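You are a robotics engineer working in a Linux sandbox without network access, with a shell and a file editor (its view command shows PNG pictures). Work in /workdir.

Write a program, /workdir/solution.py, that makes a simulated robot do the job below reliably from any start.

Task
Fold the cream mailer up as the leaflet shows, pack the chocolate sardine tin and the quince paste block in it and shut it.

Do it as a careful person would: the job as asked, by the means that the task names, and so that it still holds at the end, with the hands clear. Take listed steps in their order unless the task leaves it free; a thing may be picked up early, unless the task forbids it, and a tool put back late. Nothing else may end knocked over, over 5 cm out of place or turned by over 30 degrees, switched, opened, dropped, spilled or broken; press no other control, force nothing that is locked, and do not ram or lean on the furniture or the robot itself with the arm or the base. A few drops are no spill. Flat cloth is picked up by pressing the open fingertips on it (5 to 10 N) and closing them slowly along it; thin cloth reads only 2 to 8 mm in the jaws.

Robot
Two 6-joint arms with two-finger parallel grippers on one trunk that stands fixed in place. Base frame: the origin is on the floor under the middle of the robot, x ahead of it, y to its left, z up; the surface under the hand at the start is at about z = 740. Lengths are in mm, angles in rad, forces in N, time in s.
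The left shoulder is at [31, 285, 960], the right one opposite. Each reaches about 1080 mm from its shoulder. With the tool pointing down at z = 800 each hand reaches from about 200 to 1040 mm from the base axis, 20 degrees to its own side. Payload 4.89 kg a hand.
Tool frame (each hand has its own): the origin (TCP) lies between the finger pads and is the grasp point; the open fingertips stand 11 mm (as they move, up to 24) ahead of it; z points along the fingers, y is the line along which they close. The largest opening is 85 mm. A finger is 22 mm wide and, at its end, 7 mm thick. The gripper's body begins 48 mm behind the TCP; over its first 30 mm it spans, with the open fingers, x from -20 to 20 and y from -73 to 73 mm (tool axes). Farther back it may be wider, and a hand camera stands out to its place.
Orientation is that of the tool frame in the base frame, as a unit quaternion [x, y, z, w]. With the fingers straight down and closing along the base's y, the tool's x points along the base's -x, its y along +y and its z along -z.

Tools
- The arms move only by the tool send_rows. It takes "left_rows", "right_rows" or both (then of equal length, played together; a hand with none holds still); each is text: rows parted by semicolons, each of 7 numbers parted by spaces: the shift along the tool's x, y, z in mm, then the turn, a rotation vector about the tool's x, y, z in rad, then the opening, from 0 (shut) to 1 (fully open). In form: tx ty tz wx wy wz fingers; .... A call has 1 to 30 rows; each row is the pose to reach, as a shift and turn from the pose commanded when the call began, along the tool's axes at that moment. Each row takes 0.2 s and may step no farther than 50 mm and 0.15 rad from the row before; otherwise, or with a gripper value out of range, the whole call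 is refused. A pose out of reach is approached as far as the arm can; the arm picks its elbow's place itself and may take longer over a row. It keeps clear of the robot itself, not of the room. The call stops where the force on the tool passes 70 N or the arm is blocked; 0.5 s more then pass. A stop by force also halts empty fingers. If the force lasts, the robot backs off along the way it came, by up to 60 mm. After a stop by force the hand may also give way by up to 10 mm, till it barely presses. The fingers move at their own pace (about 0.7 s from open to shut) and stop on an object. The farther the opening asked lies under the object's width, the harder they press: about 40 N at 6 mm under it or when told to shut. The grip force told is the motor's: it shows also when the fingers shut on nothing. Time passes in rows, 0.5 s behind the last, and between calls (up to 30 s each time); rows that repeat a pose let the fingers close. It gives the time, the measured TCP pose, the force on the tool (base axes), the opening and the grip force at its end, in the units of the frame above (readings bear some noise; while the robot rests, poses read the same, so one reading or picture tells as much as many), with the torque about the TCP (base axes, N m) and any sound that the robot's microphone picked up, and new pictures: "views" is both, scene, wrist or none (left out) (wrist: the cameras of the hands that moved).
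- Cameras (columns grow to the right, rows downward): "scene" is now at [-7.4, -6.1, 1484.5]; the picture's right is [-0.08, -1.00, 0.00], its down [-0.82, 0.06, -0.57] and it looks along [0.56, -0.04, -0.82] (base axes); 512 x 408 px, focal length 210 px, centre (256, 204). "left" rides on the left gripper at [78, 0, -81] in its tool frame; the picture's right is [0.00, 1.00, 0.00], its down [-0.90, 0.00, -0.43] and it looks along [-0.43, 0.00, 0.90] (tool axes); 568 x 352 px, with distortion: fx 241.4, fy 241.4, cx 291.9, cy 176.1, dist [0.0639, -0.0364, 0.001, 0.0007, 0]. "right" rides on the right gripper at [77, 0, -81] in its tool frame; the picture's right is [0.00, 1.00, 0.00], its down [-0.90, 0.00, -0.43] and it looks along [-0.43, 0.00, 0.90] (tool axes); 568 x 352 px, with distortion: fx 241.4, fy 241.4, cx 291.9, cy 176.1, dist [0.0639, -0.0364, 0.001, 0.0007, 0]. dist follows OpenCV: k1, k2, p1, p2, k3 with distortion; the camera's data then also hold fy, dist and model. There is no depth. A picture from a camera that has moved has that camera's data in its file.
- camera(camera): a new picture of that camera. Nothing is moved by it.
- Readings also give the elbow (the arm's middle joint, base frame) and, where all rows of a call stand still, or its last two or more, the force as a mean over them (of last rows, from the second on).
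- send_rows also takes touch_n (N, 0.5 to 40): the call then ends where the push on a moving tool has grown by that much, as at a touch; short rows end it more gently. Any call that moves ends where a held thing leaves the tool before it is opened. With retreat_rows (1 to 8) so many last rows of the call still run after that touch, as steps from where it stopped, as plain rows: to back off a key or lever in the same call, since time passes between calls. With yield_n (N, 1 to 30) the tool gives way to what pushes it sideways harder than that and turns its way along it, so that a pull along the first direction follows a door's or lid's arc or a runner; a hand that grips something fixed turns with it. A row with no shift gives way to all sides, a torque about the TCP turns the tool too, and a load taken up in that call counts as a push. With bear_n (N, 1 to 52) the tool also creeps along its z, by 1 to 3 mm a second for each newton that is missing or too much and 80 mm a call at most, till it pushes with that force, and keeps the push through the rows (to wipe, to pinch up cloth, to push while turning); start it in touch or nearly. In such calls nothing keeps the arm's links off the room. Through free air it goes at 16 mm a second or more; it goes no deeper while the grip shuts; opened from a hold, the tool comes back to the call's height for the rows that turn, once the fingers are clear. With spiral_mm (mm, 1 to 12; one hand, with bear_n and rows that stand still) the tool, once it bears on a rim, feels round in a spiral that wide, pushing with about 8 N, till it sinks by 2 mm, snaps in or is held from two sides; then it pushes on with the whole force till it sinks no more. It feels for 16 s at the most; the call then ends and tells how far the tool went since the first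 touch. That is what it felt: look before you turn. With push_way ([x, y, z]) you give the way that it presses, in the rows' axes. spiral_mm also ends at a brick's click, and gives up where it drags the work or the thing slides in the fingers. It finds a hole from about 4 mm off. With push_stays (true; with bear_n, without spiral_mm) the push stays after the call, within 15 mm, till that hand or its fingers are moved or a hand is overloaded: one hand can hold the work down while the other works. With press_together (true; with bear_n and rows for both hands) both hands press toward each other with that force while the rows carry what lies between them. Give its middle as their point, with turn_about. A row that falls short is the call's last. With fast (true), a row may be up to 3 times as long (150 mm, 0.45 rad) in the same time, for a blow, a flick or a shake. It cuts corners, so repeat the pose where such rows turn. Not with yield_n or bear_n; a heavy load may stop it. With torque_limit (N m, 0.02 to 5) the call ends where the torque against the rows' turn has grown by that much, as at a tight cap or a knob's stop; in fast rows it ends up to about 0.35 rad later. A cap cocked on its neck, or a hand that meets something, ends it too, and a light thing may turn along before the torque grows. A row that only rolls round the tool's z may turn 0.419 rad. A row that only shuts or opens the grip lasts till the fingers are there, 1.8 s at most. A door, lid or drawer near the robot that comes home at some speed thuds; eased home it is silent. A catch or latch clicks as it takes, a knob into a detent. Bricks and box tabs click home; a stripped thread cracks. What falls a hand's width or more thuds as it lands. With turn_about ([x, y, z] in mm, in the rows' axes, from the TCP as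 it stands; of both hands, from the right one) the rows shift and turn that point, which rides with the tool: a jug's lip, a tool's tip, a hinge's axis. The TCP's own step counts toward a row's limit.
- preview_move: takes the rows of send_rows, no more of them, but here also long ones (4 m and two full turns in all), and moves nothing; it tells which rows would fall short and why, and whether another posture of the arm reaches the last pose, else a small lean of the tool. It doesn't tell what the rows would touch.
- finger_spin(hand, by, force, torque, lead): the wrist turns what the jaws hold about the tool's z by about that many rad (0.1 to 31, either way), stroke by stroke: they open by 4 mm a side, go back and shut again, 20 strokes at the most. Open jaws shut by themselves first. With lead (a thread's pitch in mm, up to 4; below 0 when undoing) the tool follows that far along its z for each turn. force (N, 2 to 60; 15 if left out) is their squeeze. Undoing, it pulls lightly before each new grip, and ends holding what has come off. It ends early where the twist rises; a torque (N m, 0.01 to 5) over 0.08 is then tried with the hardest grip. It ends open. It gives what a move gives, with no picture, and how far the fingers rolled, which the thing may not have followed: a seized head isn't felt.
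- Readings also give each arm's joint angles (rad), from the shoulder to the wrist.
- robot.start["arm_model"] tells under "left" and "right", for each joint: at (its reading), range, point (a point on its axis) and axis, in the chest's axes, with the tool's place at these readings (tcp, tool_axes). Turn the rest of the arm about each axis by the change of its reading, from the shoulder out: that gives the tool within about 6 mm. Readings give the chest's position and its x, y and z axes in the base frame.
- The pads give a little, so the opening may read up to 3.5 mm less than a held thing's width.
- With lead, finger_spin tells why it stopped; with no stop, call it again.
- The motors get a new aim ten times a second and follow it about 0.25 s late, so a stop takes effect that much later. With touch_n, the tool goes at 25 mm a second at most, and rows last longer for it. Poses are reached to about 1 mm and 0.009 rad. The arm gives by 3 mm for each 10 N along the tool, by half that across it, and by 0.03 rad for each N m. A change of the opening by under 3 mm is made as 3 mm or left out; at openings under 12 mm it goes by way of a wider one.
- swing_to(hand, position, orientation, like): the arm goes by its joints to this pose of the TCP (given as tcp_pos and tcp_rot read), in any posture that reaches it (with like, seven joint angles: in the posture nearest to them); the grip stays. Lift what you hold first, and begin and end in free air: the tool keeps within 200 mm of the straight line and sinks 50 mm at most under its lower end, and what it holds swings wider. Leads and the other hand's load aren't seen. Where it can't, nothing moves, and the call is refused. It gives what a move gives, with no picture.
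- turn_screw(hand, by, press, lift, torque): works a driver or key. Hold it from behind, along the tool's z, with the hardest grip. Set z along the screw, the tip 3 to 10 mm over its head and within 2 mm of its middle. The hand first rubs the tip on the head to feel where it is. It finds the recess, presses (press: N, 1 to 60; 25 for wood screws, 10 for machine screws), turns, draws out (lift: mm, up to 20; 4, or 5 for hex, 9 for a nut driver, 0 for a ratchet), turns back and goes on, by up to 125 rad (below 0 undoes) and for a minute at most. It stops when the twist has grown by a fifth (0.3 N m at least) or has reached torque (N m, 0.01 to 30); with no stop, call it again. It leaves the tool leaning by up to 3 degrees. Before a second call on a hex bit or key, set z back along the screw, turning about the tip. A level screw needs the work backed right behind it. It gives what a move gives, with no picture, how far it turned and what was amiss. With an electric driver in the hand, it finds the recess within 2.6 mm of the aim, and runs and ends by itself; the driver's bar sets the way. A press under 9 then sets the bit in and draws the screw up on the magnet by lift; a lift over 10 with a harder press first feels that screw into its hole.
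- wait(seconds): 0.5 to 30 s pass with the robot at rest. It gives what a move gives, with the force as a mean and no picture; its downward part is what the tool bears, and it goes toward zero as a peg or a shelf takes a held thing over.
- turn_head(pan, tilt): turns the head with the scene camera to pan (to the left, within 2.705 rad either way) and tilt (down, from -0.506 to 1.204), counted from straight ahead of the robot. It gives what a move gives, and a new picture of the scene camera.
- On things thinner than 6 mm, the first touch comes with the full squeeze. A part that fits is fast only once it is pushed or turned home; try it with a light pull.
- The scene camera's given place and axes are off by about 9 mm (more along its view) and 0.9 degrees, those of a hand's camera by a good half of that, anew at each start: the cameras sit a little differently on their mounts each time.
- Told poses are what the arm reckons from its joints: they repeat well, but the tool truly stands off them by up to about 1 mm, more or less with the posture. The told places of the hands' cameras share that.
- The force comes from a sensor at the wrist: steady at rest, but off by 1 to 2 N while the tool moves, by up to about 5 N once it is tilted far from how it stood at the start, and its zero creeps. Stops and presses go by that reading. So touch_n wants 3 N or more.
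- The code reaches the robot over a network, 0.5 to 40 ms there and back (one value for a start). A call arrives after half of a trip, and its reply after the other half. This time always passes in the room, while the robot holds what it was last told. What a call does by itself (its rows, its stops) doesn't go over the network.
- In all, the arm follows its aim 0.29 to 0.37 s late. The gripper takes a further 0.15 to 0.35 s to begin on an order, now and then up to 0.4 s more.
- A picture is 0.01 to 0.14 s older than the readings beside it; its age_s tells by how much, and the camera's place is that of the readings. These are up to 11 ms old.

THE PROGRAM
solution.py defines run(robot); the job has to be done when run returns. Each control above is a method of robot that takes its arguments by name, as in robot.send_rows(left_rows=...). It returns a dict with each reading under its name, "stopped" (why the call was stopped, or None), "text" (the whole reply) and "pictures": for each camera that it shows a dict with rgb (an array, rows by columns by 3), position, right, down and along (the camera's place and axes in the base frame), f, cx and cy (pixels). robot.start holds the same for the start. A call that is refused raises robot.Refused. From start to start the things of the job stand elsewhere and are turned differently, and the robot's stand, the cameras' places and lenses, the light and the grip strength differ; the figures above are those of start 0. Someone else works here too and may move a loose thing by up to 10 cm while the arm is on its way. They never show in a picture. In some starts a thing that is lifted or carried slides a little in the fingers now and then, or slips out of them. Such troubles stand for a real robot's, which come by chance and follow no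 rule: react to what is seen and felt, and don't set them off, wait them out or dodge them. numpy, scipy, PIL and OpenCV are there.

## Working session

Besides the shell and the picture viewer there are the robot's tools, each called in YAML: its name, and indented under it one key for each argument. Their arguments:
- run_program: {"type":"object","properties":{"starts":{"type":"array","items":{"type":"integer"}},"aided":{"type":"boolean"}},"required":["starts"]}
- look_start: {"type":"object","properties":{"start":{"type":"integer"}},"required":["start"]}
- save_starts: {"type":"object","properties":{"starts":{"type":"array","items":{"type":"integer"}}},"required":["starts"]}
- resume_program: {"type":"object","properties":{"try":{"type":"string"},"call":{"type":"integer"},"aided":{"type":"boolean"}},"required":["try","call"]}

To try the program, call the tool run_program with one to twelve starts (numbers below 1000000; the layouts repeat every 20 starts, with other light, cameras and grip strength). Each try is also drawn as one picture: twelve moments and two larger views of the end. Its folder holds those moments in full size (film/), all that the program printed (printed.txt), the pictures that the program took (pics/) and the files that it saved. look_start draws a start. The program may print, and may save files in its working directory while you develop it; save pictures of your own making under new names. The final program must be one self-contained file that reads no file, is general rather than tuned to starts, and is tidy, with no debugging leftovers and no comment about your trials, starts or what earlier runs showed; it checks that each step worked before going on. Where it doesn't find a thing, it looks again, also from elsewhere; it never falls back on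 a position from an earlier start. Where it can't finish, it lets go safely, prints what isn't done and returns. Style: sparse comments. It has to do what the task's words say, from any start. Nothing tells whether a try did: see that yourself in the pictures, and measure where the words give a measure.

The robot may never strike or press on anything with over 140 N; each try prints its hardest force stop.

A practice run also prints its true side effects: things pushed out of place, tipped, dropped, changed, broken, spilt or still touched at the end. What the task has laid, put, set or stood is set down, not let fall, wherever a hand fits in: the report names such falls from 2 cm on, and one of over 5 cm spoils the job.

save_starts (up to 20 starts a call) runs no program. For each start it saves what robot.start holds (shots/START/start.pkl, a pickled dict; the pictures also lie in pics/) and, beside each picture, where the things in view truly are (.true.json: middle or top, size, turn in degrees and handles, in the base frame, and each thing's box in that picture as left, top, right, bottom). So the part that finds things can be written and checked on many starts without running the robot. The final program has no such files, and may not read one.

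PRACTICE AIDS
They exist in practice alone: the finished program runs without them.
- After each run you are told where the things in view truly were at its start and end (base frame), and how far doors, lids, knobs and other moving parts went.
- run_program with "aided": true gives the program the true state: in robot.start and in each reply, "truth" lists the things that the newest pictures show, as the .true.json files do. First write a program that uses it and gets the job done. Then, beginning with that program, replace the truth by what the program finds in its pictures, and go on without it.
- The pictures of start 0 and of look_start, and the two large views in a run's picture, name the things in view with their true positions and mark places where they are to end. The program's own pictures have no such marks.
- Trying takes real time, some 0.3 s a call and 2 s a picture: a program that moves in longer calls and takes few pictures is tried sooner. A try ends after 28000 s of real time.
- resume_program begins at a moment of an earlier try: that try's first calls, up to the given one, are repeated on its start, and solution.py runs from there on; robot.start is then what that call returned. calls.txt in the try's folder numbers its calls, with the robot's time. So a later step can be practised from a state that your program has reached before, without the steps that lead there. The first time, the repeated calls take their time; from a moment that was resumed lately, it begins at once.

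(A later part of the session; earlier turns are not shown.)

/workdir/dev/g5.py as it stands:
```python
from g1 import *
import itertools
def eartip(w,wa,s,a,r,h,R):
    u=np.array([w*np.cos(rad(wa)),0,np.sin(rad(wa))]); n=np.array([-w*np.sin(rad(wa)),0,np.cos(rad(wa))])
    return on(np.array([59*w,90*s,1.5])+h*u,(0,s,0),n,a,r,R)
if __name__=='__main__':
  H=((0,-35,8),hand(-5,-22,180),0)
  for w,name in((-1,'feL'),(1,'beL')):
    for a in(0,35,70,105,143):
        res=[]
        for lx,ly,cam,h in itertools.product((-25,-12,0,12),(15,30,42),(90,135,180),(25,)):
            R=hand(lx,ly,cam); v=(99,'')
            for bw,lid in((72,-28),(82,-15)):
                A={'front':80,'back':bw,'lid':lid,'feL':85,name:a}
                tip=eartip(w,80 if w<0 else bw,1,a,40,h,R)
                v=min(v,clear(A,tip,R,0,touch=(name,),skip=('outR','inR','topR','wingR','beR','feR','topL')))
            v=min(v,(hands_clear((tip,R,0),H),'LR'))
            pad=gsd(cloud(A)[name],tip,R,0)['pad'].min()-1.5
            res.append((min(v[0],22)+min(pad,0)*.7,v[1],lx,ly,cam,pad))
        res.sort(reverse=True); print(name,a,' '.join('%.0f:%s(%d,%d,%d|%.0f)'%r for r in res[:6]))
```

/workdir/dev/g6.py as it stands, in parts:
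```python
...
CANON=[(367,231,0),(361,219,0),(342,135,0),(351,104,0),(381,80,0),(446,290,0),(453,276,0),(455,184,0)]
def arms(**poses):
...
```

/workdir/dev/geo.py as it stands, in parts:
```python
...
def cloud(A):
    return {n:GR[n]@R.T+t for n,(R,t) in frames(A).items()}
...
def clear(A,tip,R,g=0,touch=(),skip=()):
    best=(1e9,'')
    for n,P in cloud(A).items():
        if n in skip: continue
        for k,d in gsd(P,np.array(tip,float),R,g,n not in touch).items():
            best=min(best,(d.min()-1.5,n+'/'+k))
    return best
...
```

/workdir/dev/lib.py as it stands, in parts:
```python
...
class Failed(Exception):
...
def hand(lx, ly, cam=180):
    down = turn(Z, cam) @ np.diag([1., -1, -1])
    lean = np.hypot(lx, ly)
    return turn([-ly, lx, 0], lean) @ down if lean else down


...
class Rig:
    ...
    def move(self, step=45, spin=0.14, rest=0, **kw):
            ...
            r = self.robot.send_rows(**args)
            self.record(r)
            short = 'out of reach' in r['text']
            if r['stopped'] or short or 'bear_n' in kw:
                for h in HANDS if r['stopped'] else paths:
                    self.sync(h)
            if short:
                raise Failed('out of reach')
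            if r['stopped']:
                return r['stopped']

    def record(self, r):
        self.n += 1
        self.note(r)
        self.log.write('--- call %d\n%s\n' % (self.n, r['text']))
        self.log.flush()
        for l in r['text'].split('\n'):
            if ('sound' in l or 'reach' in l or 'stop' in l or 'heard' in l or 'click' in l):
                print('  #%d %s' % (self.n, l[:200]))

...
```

run_program:
  starts: [4,11]
  aided: true

```text
start 4: the program ran to its end; ended at 208 s after 104 calls; force stops 4, the hardest at 84 N; side effects: parcel is still touched; picture: runs/033_start4/film.png
truly, at the start (base frame, mm): cream mailer middle [367.0, 135.0, 741.0], turned -96.0 degrees; chocolate sardine tin middle [404.0, -269.0, 758.0], turned -128.0 degrees; cream mailer inside top [371.0, 135.0, 743.0], turned -96.0 degrees; quince paste block middle [326.0, -217.0, 758.0], turned -121.0 degrees; cream mailer left lid wing middle [562.0, 224.0, 741.0], turned to 0.0 degrees (shut 90.0, open 0.0); cream mailer left back ear middle [470.0, 242.0, 741.0], turned to 0.0 degrees (shut 90.0, open 0.0); cream mailer lid middle [551.0, 117.0, 741.0], turned to -0.0 degrees (shut 90.0, open 0.0); cream mailer back wall middle [460.0, 126.0, 741.0], turned to -0.0 degrees (shut 90.0, open 0.0); cream mailer left outer wall middle [379.0, 262.0, 741.0], turned to -0.0 degrees (shut 90.0, open 0.0); cream mailer tuck flap middle [639.0, 109.0, 741.0], turned to -0.0 degrees (shut 90.0, open 0.0); cream mailer left wall top middle [383.0, 300.0, 741.0], turned to 0.0 degrees (shut 90.0, open 0.0); cream mailer left inner wall middle [386.0, 337.0, 741.0], turned to 0.0 degrees (shut 90.0, open 0.0); cream mailer right lid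 wing middle [541.0, 10.0, 741.0], turned to 0.0 degrees (shut 90.0, open 0.0); cream mailer right back ear middle [447.0, 10.0, 741.0], turned to 0.0 degrees (shut 90.0, open 0.0); leaflet middle [802.0, 117.0, 873.0], turned -90.0 degrees; cream mailer left front ear middle [286.0, 260.0, 741.0], turned to -0.0 degrees (shut 90.0, open 0.0)
truly, at the end (base frame, mm): cream mailer middle [412.0, 98.0, 741.0], turned -87.0 degrees; chocolate sardine tin middle [406.0, -280.0, 758.0], turned -121.0 degrees; cream mailer inside top [416.0, 98.0, 743.0], turned -87.0 degrees; quince paste block middle [323.0, -237.0, 758.0], turned -114.0 degrees; cream mailer left back ear middle [451.0, 195.0, 781.0], turned to 79.3 degrees (shut 90.0, open 0.0); cream mailer front wall middle [352.0, 94.0, 776.0], turned to 88.4 degrees (shut 90.0, open 0.0); cream mailer back wall middle [481.0, 101.0, 775.0], turned to 73.2 degrees (shut 90.0, open 0.0); cream mailer left outer wall middle [405.0, 225.0, 741.0], turned to 0.0 degrees (shut 90.0, open 0.0); cream mailer left front ear middle [336.0, 208.0, 774.0], turned to -23.2 degrees (shut 90.0, open 0.0); cream mailer right back ear middle [461.0, 5.0, 781.0], turned to 77.8 degrees (shut 90.0, open 0.0); cream mailer left wall top middle [403.0, 263.0, 742.0], turned to 0.0 degrees (shut 90.0, open 0.0); cream mailer right lid wing middle [539.0, -3.0, 847.0], turned to -0.0 degrees (shut 90.0, open 0.0); cream mailer right front ear middle [357.0, -22.0, 775.0], turned to -4.0 degrees (shut 90.0, open 0.0); cream mailer lid middle [533.0, 104.0, 847.0], turned to -30.0 degrees (shut 90.0, open 0.0); cream mailer right outer wall middle [419.0, -30.0, 741.0], turned to -0.0 degrees (shut 90.0, open 0.0); cream mailer left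 lid wing middle [527.0, 212.0, 847.0], turned to 1.1 degrees (shut 90.0, open 0.0)
truly, parts that move: cream mailer left lid wing turns from 90 (shut) to 0 (open) degrees: 0 at the start, 0 to 4.2 on the way, 1.1 at the end; cream mailer left back ear turns from 90 (shut) to 0 (open) degrees: 0 at the start, -30.2 to 146.8 on the way, 79.3 at the end; cream mailer lid turns from 90 (shut) to 0 (open) degrees: -0 at the start, -57.1 to 42.3 on the way, -30 at the end; cream mailer back wall turns from 90 (shut) to 0 (open) degrees: -0 at the start, -0 to 147.7 on the way, 73.2 at the end; cream mailer left outer wall turns from 90 (shut) to 0 (open) degrees: -0 at the start, -0 to 0.7 on the way, 0 at the end; cream mailer tuck flap turns from 90 (shut) to 0 (open) degrees: -0 at the start, -0 to -0 on the way, -0 at the end; cream mailer left wall top turns from 90 (shut) to 0 (open) degrees: 0 at the start, 0 to 0 on the way, 0 at the end; cream mailer left inner wall turns from 90 (shut) to 0 (open) degrees: 0 at the start, 0 to 0 on the way, 0 at the end
stops so far: 4, the hardest at 84 N
  #89 stops so far: 4, the hardest at 84 N
  #90 stops so far: 4, the hardest at 84 N
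#90 185s under R[-0.8 -221.8 9.6] F[0.3 0.5 -0.8] M[0.0 0.0 -0.0] t0 bw=74 fw=88 lbe=80 lfe=-23 l=-30 rbe=80
  #91 stops so far: 4, the hardest at 84 N
#91 188s lift R[0.3 -161.0 104.8] F[0.5 0.6 -0.3] M[0.0 0.0 -0.0] t0 bw=74 fw=88 lbe=80 lfe=-23 l=-30 rbe=80
  #92 stops so far: 4, the hardest at 84 N
#92 190s up R[0.2 -117.1 111.6] F[0.4 0.1 -0.2] M[0.0 0.0 -0.0] t0 bw=74 fw=88 lbe=80 lfe=-23 l=-30 rbe=80
  #93 stops so far: 4, the hardest at 84 N
#93 192s roll R[-0.1 -88.8 100.4] F[0.3 -0.6 0.0] M[0.0 0.0 -0.0] t0 bw=74 fw=88 lbe=80 lfe=-23 lwing=1 l=-30 rbe=80
  #94 stops so far: 4, the hardest at 84 N
#94 194s flat R[0.1 -67.7 63.8] F[0.6 -0.0 0.1] M[0.0 0.0 -0.0] t0 bw=74 fw=88 lbe=79 lfe=-23 l=-30 rfe=-4
  #95 stops so far: 4, the hardest at 84 N
#95 195s down R[-0.4 -65.6 47.0] F[0.4 -0.1 0.2] M[0.0 0.0 -0.0] t0 bw=74 fw=88 lbe=79 lfe=-23 l=-30 rfe=-4
  #96 stops so far: 4, the hardest at 84 N
#96 196s down R[0.0 -65.3 31.1] F[-0.1 -0.2 0.4] M[0.0 0.0 -0.0] t0 bw=74 fw=88 lbe=79 lfe=-23 l=-30 rbe=79 rfe=-4
  #97 stops so far: 4, the hardest at 84 N
#97 198s w52 R[-0.0 -69.9 27.7] F[-0.9 -0.6 0.9] M[0.0 0.0 -0.0] t0 bw=74 fw=88 lbe=79 lfe=-23 l=-30 rbe=78 rfe=-4
  #98 stops so far: 4, the hardest at 84 N
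#98 199s w42 R[-0.2 -74.7 27.2] F[-0.8 -0.3 0.6] M[0.0 0.0 -0.0] t0 bw=74 fw=88 lbe=79 lfe=-23 l=-30 rbe=78 rfe=-4
  #99 stops so far: 4, the hardest at 84 N
#99 201s w32 R[-0.1 -79.5 27.0] F[-1.6 -0.5 1.0] M[0.0 0.0 -0.0] t0 bw=74 fw=88 lbe=79 lfe=-23 l=-30 rbe=78 rfe=-4
  #100 stops so far: 4, the hardest at 84 N
#100 202s w23 R[-0.0 -84.0 27.1] F[-1.1 -0.7 0.7] M[0.0 0.0 -0.0] t0 bw=74 fw=88 lbe=79 lfe=-23 l=-30 rbe=79 rfe=-4
  #101 stops so far: 4, the hardest at 84 N
#101 203s w15 R[-0.4 -87.9 27.1] F[-0.8 -0.1 0.3] M[0.0 0.0 -0.0] t0 bw=74 fw=88 lbe=79 lfe=-23 l=-30 rbe=79 rfe=-4
  #102 stops so far: 4, the hardest at 84 N
#102 205s shut 0.0 L[-1.6 36.2 3.6] F[-7.5 1.8 41.9] R[-0.6 -89.1 26.1] F[-3.1 -0.4 2.5] M[0.0 0.0 -0.0] t0 bw=75 fw=88 lbe=79 lfe=-23 l=-30 rbe=84 rfe=-4
  #103 stops so far: 4, the hardest at 84 N
#103 207s open R[-0.2 -89.6 30.2] F[-0.3 -0.2 -0.1] M[0.2 -0.0 0.2] t0 bw=73 fw=88 lbe=79 lfe=-23 l=-30 rbe=78 rfe=-4
  #104 stops so far: 4, the hardest at 84 N
#104 208s off R[-0.7 -89.8 129.9] F[-0.1 0.3 -0.2] M[0.2 -0.0 0.2] t0 bw=73 fw=88 lbe=79 lfe=-23 lwing=1 l=-30 rbe=78 rfe=-4
real 372.4182631969452

start 11: the program ran to its end; ended at 156 s after 76 calls; force stops 4, the hardest at 87 N; side effects: none; picture: runs/033_start11/film.png
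truly, at the start (base frame, mm): cream mailer middle [551.0, 276.0, 741.0], turned -64.0 degrees; chocolate sardine tin middle [683.0, -162.0, 758.0], turned -130.0 degrees; cream mailer inside top [555.0, 278.0, 743.0], turned -64.0 degrees; quince paste block middle [607.0, -106.0, 758.0], turned -123.0 degrees; cream mailer left back ear middle [583.0, 421.0, 741.0], turned to 0.0 degrees (shut 90.0, open 0.0); order board middle [645.0, -134.0, 744.0], turned -126.0 degrees; cream mailer left lid wing middle [671.0, 454.0, 741.0], turned to 0.0 degrees (shut 90.0, open 0.0); cream mailer left wall top middle [479.0, 425.0, 741.0], turned to 0.0 degrees (shut 90.0, open 0.0); cream mailer left outer wall middle [495.0, 391.0, 741.0], turned to -0.0 degrees (shut 90.0, open 0.0); cream mailer left inner wall middle [462.0, 459.0, 741.0], turned to 0.0 degrees (shut 90.0, open 0.0); cream mailer back wall middle [635.0, 317.0, 741.0], turned to -0.0 degrees (shut 90.0, open 0.0); cream mailer lid middle [718.0, 357.0, 741.0], turned to -0.0 degrees (shut 90.0, open 0.0); cream mailer left front ear middle [417.0, 340.0, 741.0], turned to -0.0 degrees (shut 90.0, open 0.0); cream mailer tuck flap middle [797.0, 396.0, 741.0], turned to -0.0 degrees (shut 90.0, open 0.0); cream mailer right inner wall middle [640.0, 94.0, 741.0], turned to 0.0 degrees (shut 90.0, open 0.0); cream mailer front wall middle [467.0, 235.0, 741.0], turned to 0.0 degrees (shut 90.0, open 0.0)
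truly, at the end (base frame, mm): cream mailer middle [468.0, 291.0, 741.0], turned -114.0 degrees; chocolate sardine tin middle [683.0, -162.0, 758.0], turned -130.0 degrees; cream mailer inside top [472.0, 290.0, 743.0], turned -114.0 degrees; quince paste block middle [607.0, -106.0, 758.0], turned -123.0 degrees; cream mailer front wall middle [413.0, 316.0, 776.0], turned to 88.0 degrees (shut 90.0, open 0.0); cream mailer right front ear middle [357.0, 216.0, 774.0], turned to -23.8 degrees (shut 90.0, open 0.0); cream mailer back wall middle [528.0, 265.0, 776.0], turned to 79.6 degrees (shut 90.0, open 0.0); cream mailer right back ear middle [479.0, 159.0, 774.0], turned to 4.1 degrees (shut 90.0, open 0.0); cream mailer right outer wall middle [416.0, 174.0, 742.0], turned to 0.1 degrees (shut 90.0, open 0.0); cream mailer lid middle [565.0, 248.0, 855.0], turned to -26.7 degrees (shut 90.0, open 0.0); cream mailer right lid wing middle [521.0, 150.0, 856.0], turned to 1.4 degrees (shut 90.0, open 0.0); cream mailer right wall top middle [401.0, 140.0, 742.0], turned to -0.1 degrees (shut 90.0, open 0.0); cream mailer left back ear middle [543.0, 361.0, 779.0], turned to 80.6 degrees (shut 90.0, open 0.0); cream mailer left front ear middle [449.0, 424.0, 774.0], turned to -25.1 degrees (shut 90.0, open 0.0); cream mailer right inner wall middle [386.0, 106.0, 742.0], turned to -0.1 degrees (shut 90.0, open 0.0); cream mailer left outer wall middle [520.0, 408.0, 742.0], turned to 0.2 degrees (shut 90.0, open 0.0)
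truly, parts that move: cream mailer left back ear turns from 90 (shut) to 0 (open) degrees: 0 at the start, -28.3 to 146 on the way, 80.6 at the end; cream mailer left lid wing turns from 90 (shut) to 0 (open) degrees: 0 at the start, 0 to 5.5 on the way, 1.1 at the end; cream mailer left wall top turns from 90 (shut) to 0 (open) degrees: 0 at the start, 0 to 0 on the way, 0 at the end; cream mailer left outer wall turns from 90 (shut) to 0 (open) degrees: -0 at the start, -0 to 1.1 on the way, 0.2 at the end; cream mailer left inner wall turns from 90 (shut) to 0 (open) degrees: 0 at the start, 0 to 0 on the way, -0 at the end; cream mailer back wall turns from 90 (shut) to 0 (open) degrees: -0 at the start, -0 to 147.3 on the way, 79.6 at the end; cream mailer lid turns from 90 (shut) to 0 (open) degrees: -0 at the start, -55.3 to 40.7 on the way, -26.7 at the end; cream mailer left front ear turns from 90 (shut) to 0 (open) degrees: -0 at the start, -48 to -0 on the way, -25.1 at the end
 force on the tool passed its limit at 77 N (the readings are from after the stop); the commanded pose is now the measured one
#60 118s over L[-15.6 110.1 36.8] F[-1.7 2.9 0.0] R[7.1 -41.3 5.6] F[-0.4 -1.2 2.7] M[16.8 -47.0 -19.6] t0 bw=72 fw=114 lbe=81 lfe=-41 l=-28 rbe=-13 rfe=-24
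  #61 stops so far: 1, the hardest at 77 N
#61 121s rest L[-28.3 173.1 50.6] F[-1.3 -0.5 -2.6] M[26.4 -62.6 -19.8] t0 bw=71 fw=89 lbe=81 lfe=-25 l=-28 rbe=-13 rfe=-24
  #62 stops so far: 1, the hardest at 77 N
  #63 stops so far: 2, the hardest at 87 N
  #63 stopped in row 10 (left hand): the force on the tool passed its limit at 87 N (the readings are from after the stop); the commanded pose is now the measured one
  #64 stops so far: 3, the hardest at 87 N
  #64 stopped in row 7 (left hand): the force on the tool passed its limit at 84 N (the readings are from after the stop); the commanded pose is now the measured one
  #65 stops so far: 4, the hardest at 87 N
  #65 stopped in row 10 (left hand): the force on the tool passed its limit at 75 N (the readings are from after the stop); the commanded pose is now the measured one
  #66 stops so far: 4, the hardest at 87 N
  #67 stops so far: 4, the hardest at 87 N
#67 137s over L[-43.9 83.4 68.5] F[-0.5 -1.0 -1.4] R[37.4 -61.6 30.2] F[0.7 -0.4 0.5] M[-33.0 64.4 -2.8] t0 bw=88 fw=88 lbe=81 lfe=-25 lwing=1 l=-27 rbe=3 rwing=2
  #68 stops so far: 4, the hardest at 87 N
#68 139s rest R[35.8 -170.3 58.7] F[0.8 -0.0 1.4] M[-34.7 63.8 -4.0] t0 bw=80 fw=88 lbe=81 lfe=-25 lwing=1 l=-27 rbe=4 rfe=-24 rwing=1
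  #69 stops so far: 4, the hardest at 87 N
  #70 stops so far: 4, the hardest at 87 N
#70 146s over L[-43.9 83.4 68.5] F[-0.6 -0.7 -1.6] R[-27.5 -61.4 22.3] F[0.5 -0.8 1.2] M[-34.7 63.8 -4.0] t0 bw=80 fw=88 lbe=81 lfe=-25 l=-27 rbe=4 rfe=-24 rwing=1
  #71 stops so far: 4, the hardest at 87 N
#71 148s rest R[-28.6 -174.1 50.4] F[0.3 -0.4 1.0] M[-34.7 63.8 -4.0] t0 bw=80 fw=88 lbe=81 lfe=-25 lwing=1 l=-27 rbe=4 rfe=-24
  #72 stops so far: 4, the hardest at 87 N
  #73 stops so far: 4, the hardest at 87 N
  #74 stops so far: 4, the hardest at 87 N
  #75 stops so far: 4, the hardest at 87 N
#75 154s pinch R[-60.0 0.6 35.8] F[0.2 -0.2 1.2] M[-34.8 64.0 -4.0] t0 bw=80 fw=88 lbe=81 lfe=-25 l=-27 rbe=4 rfe=-24 rwing=1
  #76 right hand out of reach, approached as far as the arm can: row 7 (row 7: the arm would meet the other arm; short by 12.0 mm and 0.087 rad)
  #76 stops so far: 4, the hardest at 87 N
failed out of reach
real 293.3168365955353
```

```bash
cd /workdir
python3 - <<'E'
s=open('dev/lib.py').read()
s=s.replace("or 'stop' in l or","or 'stopped' in l or")
s=s.replace("            if r['stopped']:\n                return r['stopped']","            if r['stopped']:\n                if 'touch_n' not in kw:\n                    raise Failed(r['stopped'])\n                return r['stopped']")
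open('dev/lib.py','w').write(s)
E
grep -v "stops so far" runs/033_start4/printed.txt | head -24 | cut -c1-200; echo; grep -v "stops so far" runs/033_start11/printed.txt | head -21 | grep -v -E "down|scoop| up | mid|floor" | cut -c1-200
```

```text
target 342.0 0 35.61684894774176 34.144311036042865
#5 10s off L[76.0 187.0 129.8] F[0.1 -0.2 -0.4] R[80.5 -158.3 130.5] F[0.0 -0.1 -0.5] M[0.0 -1.1 0.0] t0 
#9 16s hold L[22.1 5.3 6.0] F[-9.4 0.2 44.1] R[-143.3 -37.6 -10.3] F[0.1 0.3 -0.1] M[0.0 0.0 0.0] t0 
#16 24s under R[-131.1 -38.4 12.9] F[-10.2 -1.6 -0.5] M[1.0 0.4 0.1] t0 fw=20
#17 25s mid R[-99.3 -37.4 43.8] F[-3.6 2.1 -2.0] M[1.0 0.4 0.1] t0 fw=59
#18 29s over L[23.2 5.6 5.8] F[-5.6 2.6 42.6] R[-13.5 -37.9 30.7] F[-14.0 -1.6 11.9] M[1.2 0.4 0.3] t0 fw=149 lfe=-34 rfe=-34
#20 37s rest R[-72.5 -37.7 56.4] F[-0.2 0.4 0.1] M[1.2 0.4 0.3] t0 fw=88 lfe=-23 rfe=-23
floor 0.1 1.0/-0 0.3/0 0.4/1 0.6/0 1.0/2 1.1/2 1.9/4
floor 0.1 0.8/-0 0.8/0 0.3/0 -0.0/1 0.5/3 0.2/4 0.2/6
#41 71s broke L[195.4 99.3 92.8] F[4.2 3.0 1.1] M[0.0 0.2 0.0] t0 bw=9 fw=88 lfe=-23 lwing=4 l=42 rfe=-23
#42 72s rest L[255.1 103.9 30.3] F[-0.0 -0.2 0.5] M[0.0 0.2 0.0] t0 fw=88 lfe=-23 lwing=1 l=12 rfe=-23
#43 76s scoop L[222.1 99.7 36.4] F[1.1 -1.2 -0.2] M[0.0 0.2 0.0] t0 bw=4 fw=88 lfe=-23 lwing=1 l=23 rfe=-23
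#44 78s up L[91.8 99.5 147.9] F[2.2 -0.9 0.0] M[0.0 0.2 0.0] t0 bw=56 fw=88 lfe=-23 lwing=2 l=40 rfe=-23
#45 80s down L[88.1 45.2 103.1] F[3.0 0.5 1.6] M[0.0 0.2 0.0] t0 bw=64 fw=88 lfe=-23 lwing=1 l=35 rfe=-23
#46 82s down L[78.1 29.7 52.1] F[3.6 -1.2 0.8] R[-9.3 20.3 6.6] F[-3.9 -7.4 41.7] M[0.0 0.2 0.0] t0 bw=76 fw=88 lfe=-23 lwing=1 l=19 rfe=-23
#47 83s mid L[47.2 29.9 51.8] F[6.4 -1.3 -0.7] R[-9.4 20.3 6.6] F[-4.1 -7.5 41.5] M[0.0 0.2 0.0] t0 bw=107 fw=88 lfe=-23 lwing=1 l=13 rfe=-23
#48 86s over L[18.7 30.0 32.3] F[16.3 -1.9 20.2] R[-9.4 20.3 6.7] F[-4.7 -7.1 41.5] M[0.0 0.2 0.0] t0 bw=146 fw=88 lbe=-25 lfe=-23 lwing=1 l=-55 rbe=-25
#50 95s rest  M[0.0 0.4 -0.1] t0 bw=81 fw=88 lbe=-14 lfe=-23 lwing=1 l=-29 rbe=-14
#51 98s off L[110.4 239.9 189.6] F[0.1 -0.4 -0.3] R[-9.6 20.6 6.5] F[-3.4 -8.6 42.3] M[0.0 0.6 -0.1] t0 bw=79 fw=88 lbe=-14 lfe=-23 lwing=1 l=-29 rbe=-14
#57 112s over L[33.1 61.9 27.1] F[0.4 0.9 0.2] R[0.8 -34.9 3.7] F[-1.9 -5.3 38.7] M[0.0 0.2 0.0] t0 bw=74 fw=88 lbe=147 lfe=-23 lwing=1 l=-29 rbe=-14
#58 114s rest L[31.7 170.4 55.4] F[1.5 -0.0 -0.1] M[0.0 0.2 0.0] t0 bw=72 fw=88 lbe=82 lfe=-23 lwing=1 l=-29 rbe=-14
  #60 stopped in row 5 (left hand): the force on the tool passed its limit at 70 N (the readings are from after the stop); the commanded pose is now the measured one
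#60 118s over L[-23.8 128.3 31.5] F[0.8 1.9 -0.1] R[5.8 -40.5 4.7] F[-1.0 -1.6 5.1] M[11.7 -29.8 -12.8] t0 bw=72 fw=117 lbe=81 lfe=-26 l=-29 rbe=-14
#61 119s rest L[-27.9 174.4 49.7] F[0.9 -0.7 -0.2] M[26.6 -58.3 -15.8] t0 bw=70 fw=88 lbe=81 lfe=-23 lwing=1 l=-30 rbe=-14

target 453.0 0 62.69817976571295 121.19091668535546
#8 15s off L[76.2 187.3 130.3] F[-0.2 0.0 0.0] R[80.1 -158.4 129.6] F[0.0 0.4 0.1] M[-0.2 4.2 -0.2] t0 
#12 21s hold L[22.2 5.0 6.0] F[-11.2 -0.5 44.4] R[-143.4 -38.8 -10.7] F[0.2 -0.1 0.5] M[0.0 0.1 -0.0] t0 
#19 28s under R[-131.5 -38.6 12.1] F[-11.0 -0.9 -0.4] M[0.3 -0.1 0.2] t0 fw=20
#21 33s over L[22.8 5.2 5.9] F[-8.8 -0.5 42.7] R[-14.5 -37.9 30.5] F[-13.8 -3.5 12.8] M[0.3 -0.1 0.2] t0 fw=149 lfe=-35 rfe=-35
#23 42s rest R[-72.4 -38.5 55.4] F[0.7 -0.2 1.2] M[0.2 0.1 0.3] t0 fw=89 lfe=-24 rfe=-24
#41 73s broke L[196.3 100.6 92.5] F[2.8 4.0 1.1] M[0.0 0.4 -0.1] t0 bw=10 fw=89 lfe=-24 lwing=6 l=41 rfe=-24
#42 75s rest L[255.5 105.1 29.9] F[-0.8 0.4 -0.2] M[0.0 0.6 -0.1] t0 fw=88 lfe=-24 lwing=1 l=11 rfe=-24
#48 87s over L[18.4 30.3 32.8] F[14.7 -0.9 18.7] R[-10.4 20.7 7.2] F[-4.6 -8.2 36.1] M[0.0 0.6 -0.1] t0 bw=146 fw=88 lbe=-25 lfe=-24 lwing=1 l=-54 rbe=-25 rfe=-24
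#50 95s rest  M[0.0 0.6 -0.1] t0 bw=81 fw=88 lbe=-13 lfe=-24 lwing=1 l=-28 rbe=-13 rfe=-24
#51 98s off L[109.8 239.5 190.1] F[0.2 -0.3 0.6] R[-10.4 20.9 7.1] F[-3.3 -7.6 36.9] M[0.0 0.6 -0.1] t0 bw=79 fw=88 lbe=-13 lfe=-24 lwing=1 l=-28 rbe=-13 rfe=-24
#57 112s over L[32.7 61.7 27.3] F[-2.6 -0.0 -0.9] R[0.1 -35.2 4.3] F[-5.9 -8.0 37.2] M[0.0 0.0 0.0] t0 bw=75 fw=88 lbe=146 lfe=-24 lwing=1 l=-28 rbe=-13 rfe=-24
#58 114s rest L[30.9 170.4 54.9] F[-1.7 -0.2 -1.5] M[0.0 0.0 0.0] t0 bw=74 fw=88 lbe=81 lfe=-24 lwing=1 rbe=-13 rfe=-24
```

```bash
cd /workdir
cd dev; cat > g8.py <<'E'
import g6
from g6 import *
g6.CANON[:]=[(470,250,0),(470,290,0),(470,130,0),(470,80,0)]
H=((0,-35,8),hand(-5,-22,180),0)
def f(a):
    name,a,a0,lx,ly,cam=a; w=-1 if name=='feL' else 1
    R=hand(lx,ly,cam); v=(99,'')
    for bw,lid in((76,-32),(84,-24)):
        A={'front':88,'back':bw,'lid':lid,'beL':80,name:a0}
        tip=eartip(w,88 if w<0 else bw,1,a,42,22,R)
        v=min(v,clear(A,tip,R,0,touch=(name,) if a==a0 else (),skip=('outR','inR','topR','wingR','beR','feR','topL')))
    pad=gsd(cloud(A)[name],tip,R,0)['pad'].min()-1.5
    if v[0]<-2: return (-99,'',lx,ly,cam,pad,0,0)
    u=arms(left=(tip,R,0),right=H)
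    return (min(v[0],10)+min(pad,0)*.5+min(u[0],20)*.6,v[1]+'%.0f'%v[0],lx,ly,cam,pad,u[1],u[0])
for name,aa,L in(('feL',((-45,-25),(-25,-25),(0,0),(45,45)),((-15,-8,0,8),(10,20,30,40),(135,180))),('beL',((-35,-14),(-14,-14),(15,15)),((5,15,25),(35,45,52),(110,135,160)))):
    for a in aa:
        res=[f((name,*a,*q)) for q in itertools.product(*L)]
        res.sort(reverse=True); print(name,a,' '.join('%.0f:%s(%d,%d,%d|%.0f)%s%.0f'%r for r in res[:4]))
E
python3 g8.py
```

```text
feL (-45, -25) 11:feL/link-1(0,10,180|9)lq239 9:feL/link-2(0,30,135|-2)lq239 8:feL/link2(-8,20,135|4)lupper-w29 7:feL/link3(-8,10,135|6)lupper-w26
feL (-25, -25) 14:feL/link6(0,40,135|-8)lq242 14:feL/link4(0,40,180|-5)lq241 13:feL/link5(8,40,135|-7)lfore-w347 13:feL/link3(0,30,180|-4)lq242
feL (0, 0) 20:feL/link8(-8,40,180|0)lupper-w226 20:feL/link9(-8,40,135|-1)lupper-w225 19:feL/link7(-8,30,180|0)lupper-w226 19:feL/link8(-8,30,135|-0)lupper-w225
feL (45, 45) 22:outL/pad17(0,40,180|1)lfore-w347 22:outL/pad16(8,40,180|1)lfore-w347 22:outL/pad16(-8,40,180|2)lfore-w347 22:outL/pad15(-15,40,180|2)lupper-w228
beL (-35, -14) 20:beL/link8(25,52,110|12)lfore-w346 19:beL/link7(25,45,110|13)lfore-w347 19:wingL/link7(25,52,135|14)lfore-w346 17:wingL/link5(25,52,160|14)lfore-w346
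beL (-14, -14) 22:beL/link13(25,52,135|1)lfore-w346 22:beL/link10(15,52,160|-0)lfore-w346 21:wingL/link9(25,52,160|0)lfore-w346 21:beL/link11(15,52,135|-1)lfore-w346
beL (15, 15) 22:wingL/link10(15,45,160|2)lfore-w347 22:outL/pad13(25,52,160|2)lfore-w346 22:outL/pad13(15,52,160|2)lfore-w346 22:outL/pad13(5,45,160|1)lfore-w346
```

```bash
cd /workdir; ls; wc -l dev/*.py
```

```text
dev
dump.py
dump2.py
lg.py
mk.sh
mont.py
pics
runs
shots
solution.py
start0
   24 dev/chain.py
   31 dev/dry.py
   18 dev/e1.py
   47 dev/e2.py
   16 dev/e3.py
   37 dev/e4.py
   37 dev/e5.py
   61 dev/e6.py
   76 dev/e7.py
   19 dev/e8.py
   17 dev/e9.py
   20 dev/g1.py
   14 dev/g2.py
   18 dev/g3.py
   14 dev/g4.py
   20 dev/g5.py
   38 dev/g6.py
   11 dev/g7.py
   19 dev/g8.py
  146 dev/geo.py
  284 dev/job.py
  159 dev/job_old27.py
  182 dev/lib.py
   24 dev/ortho.py
   32 dev/replay.py
   65 dev/s1.py
 1429 total
```

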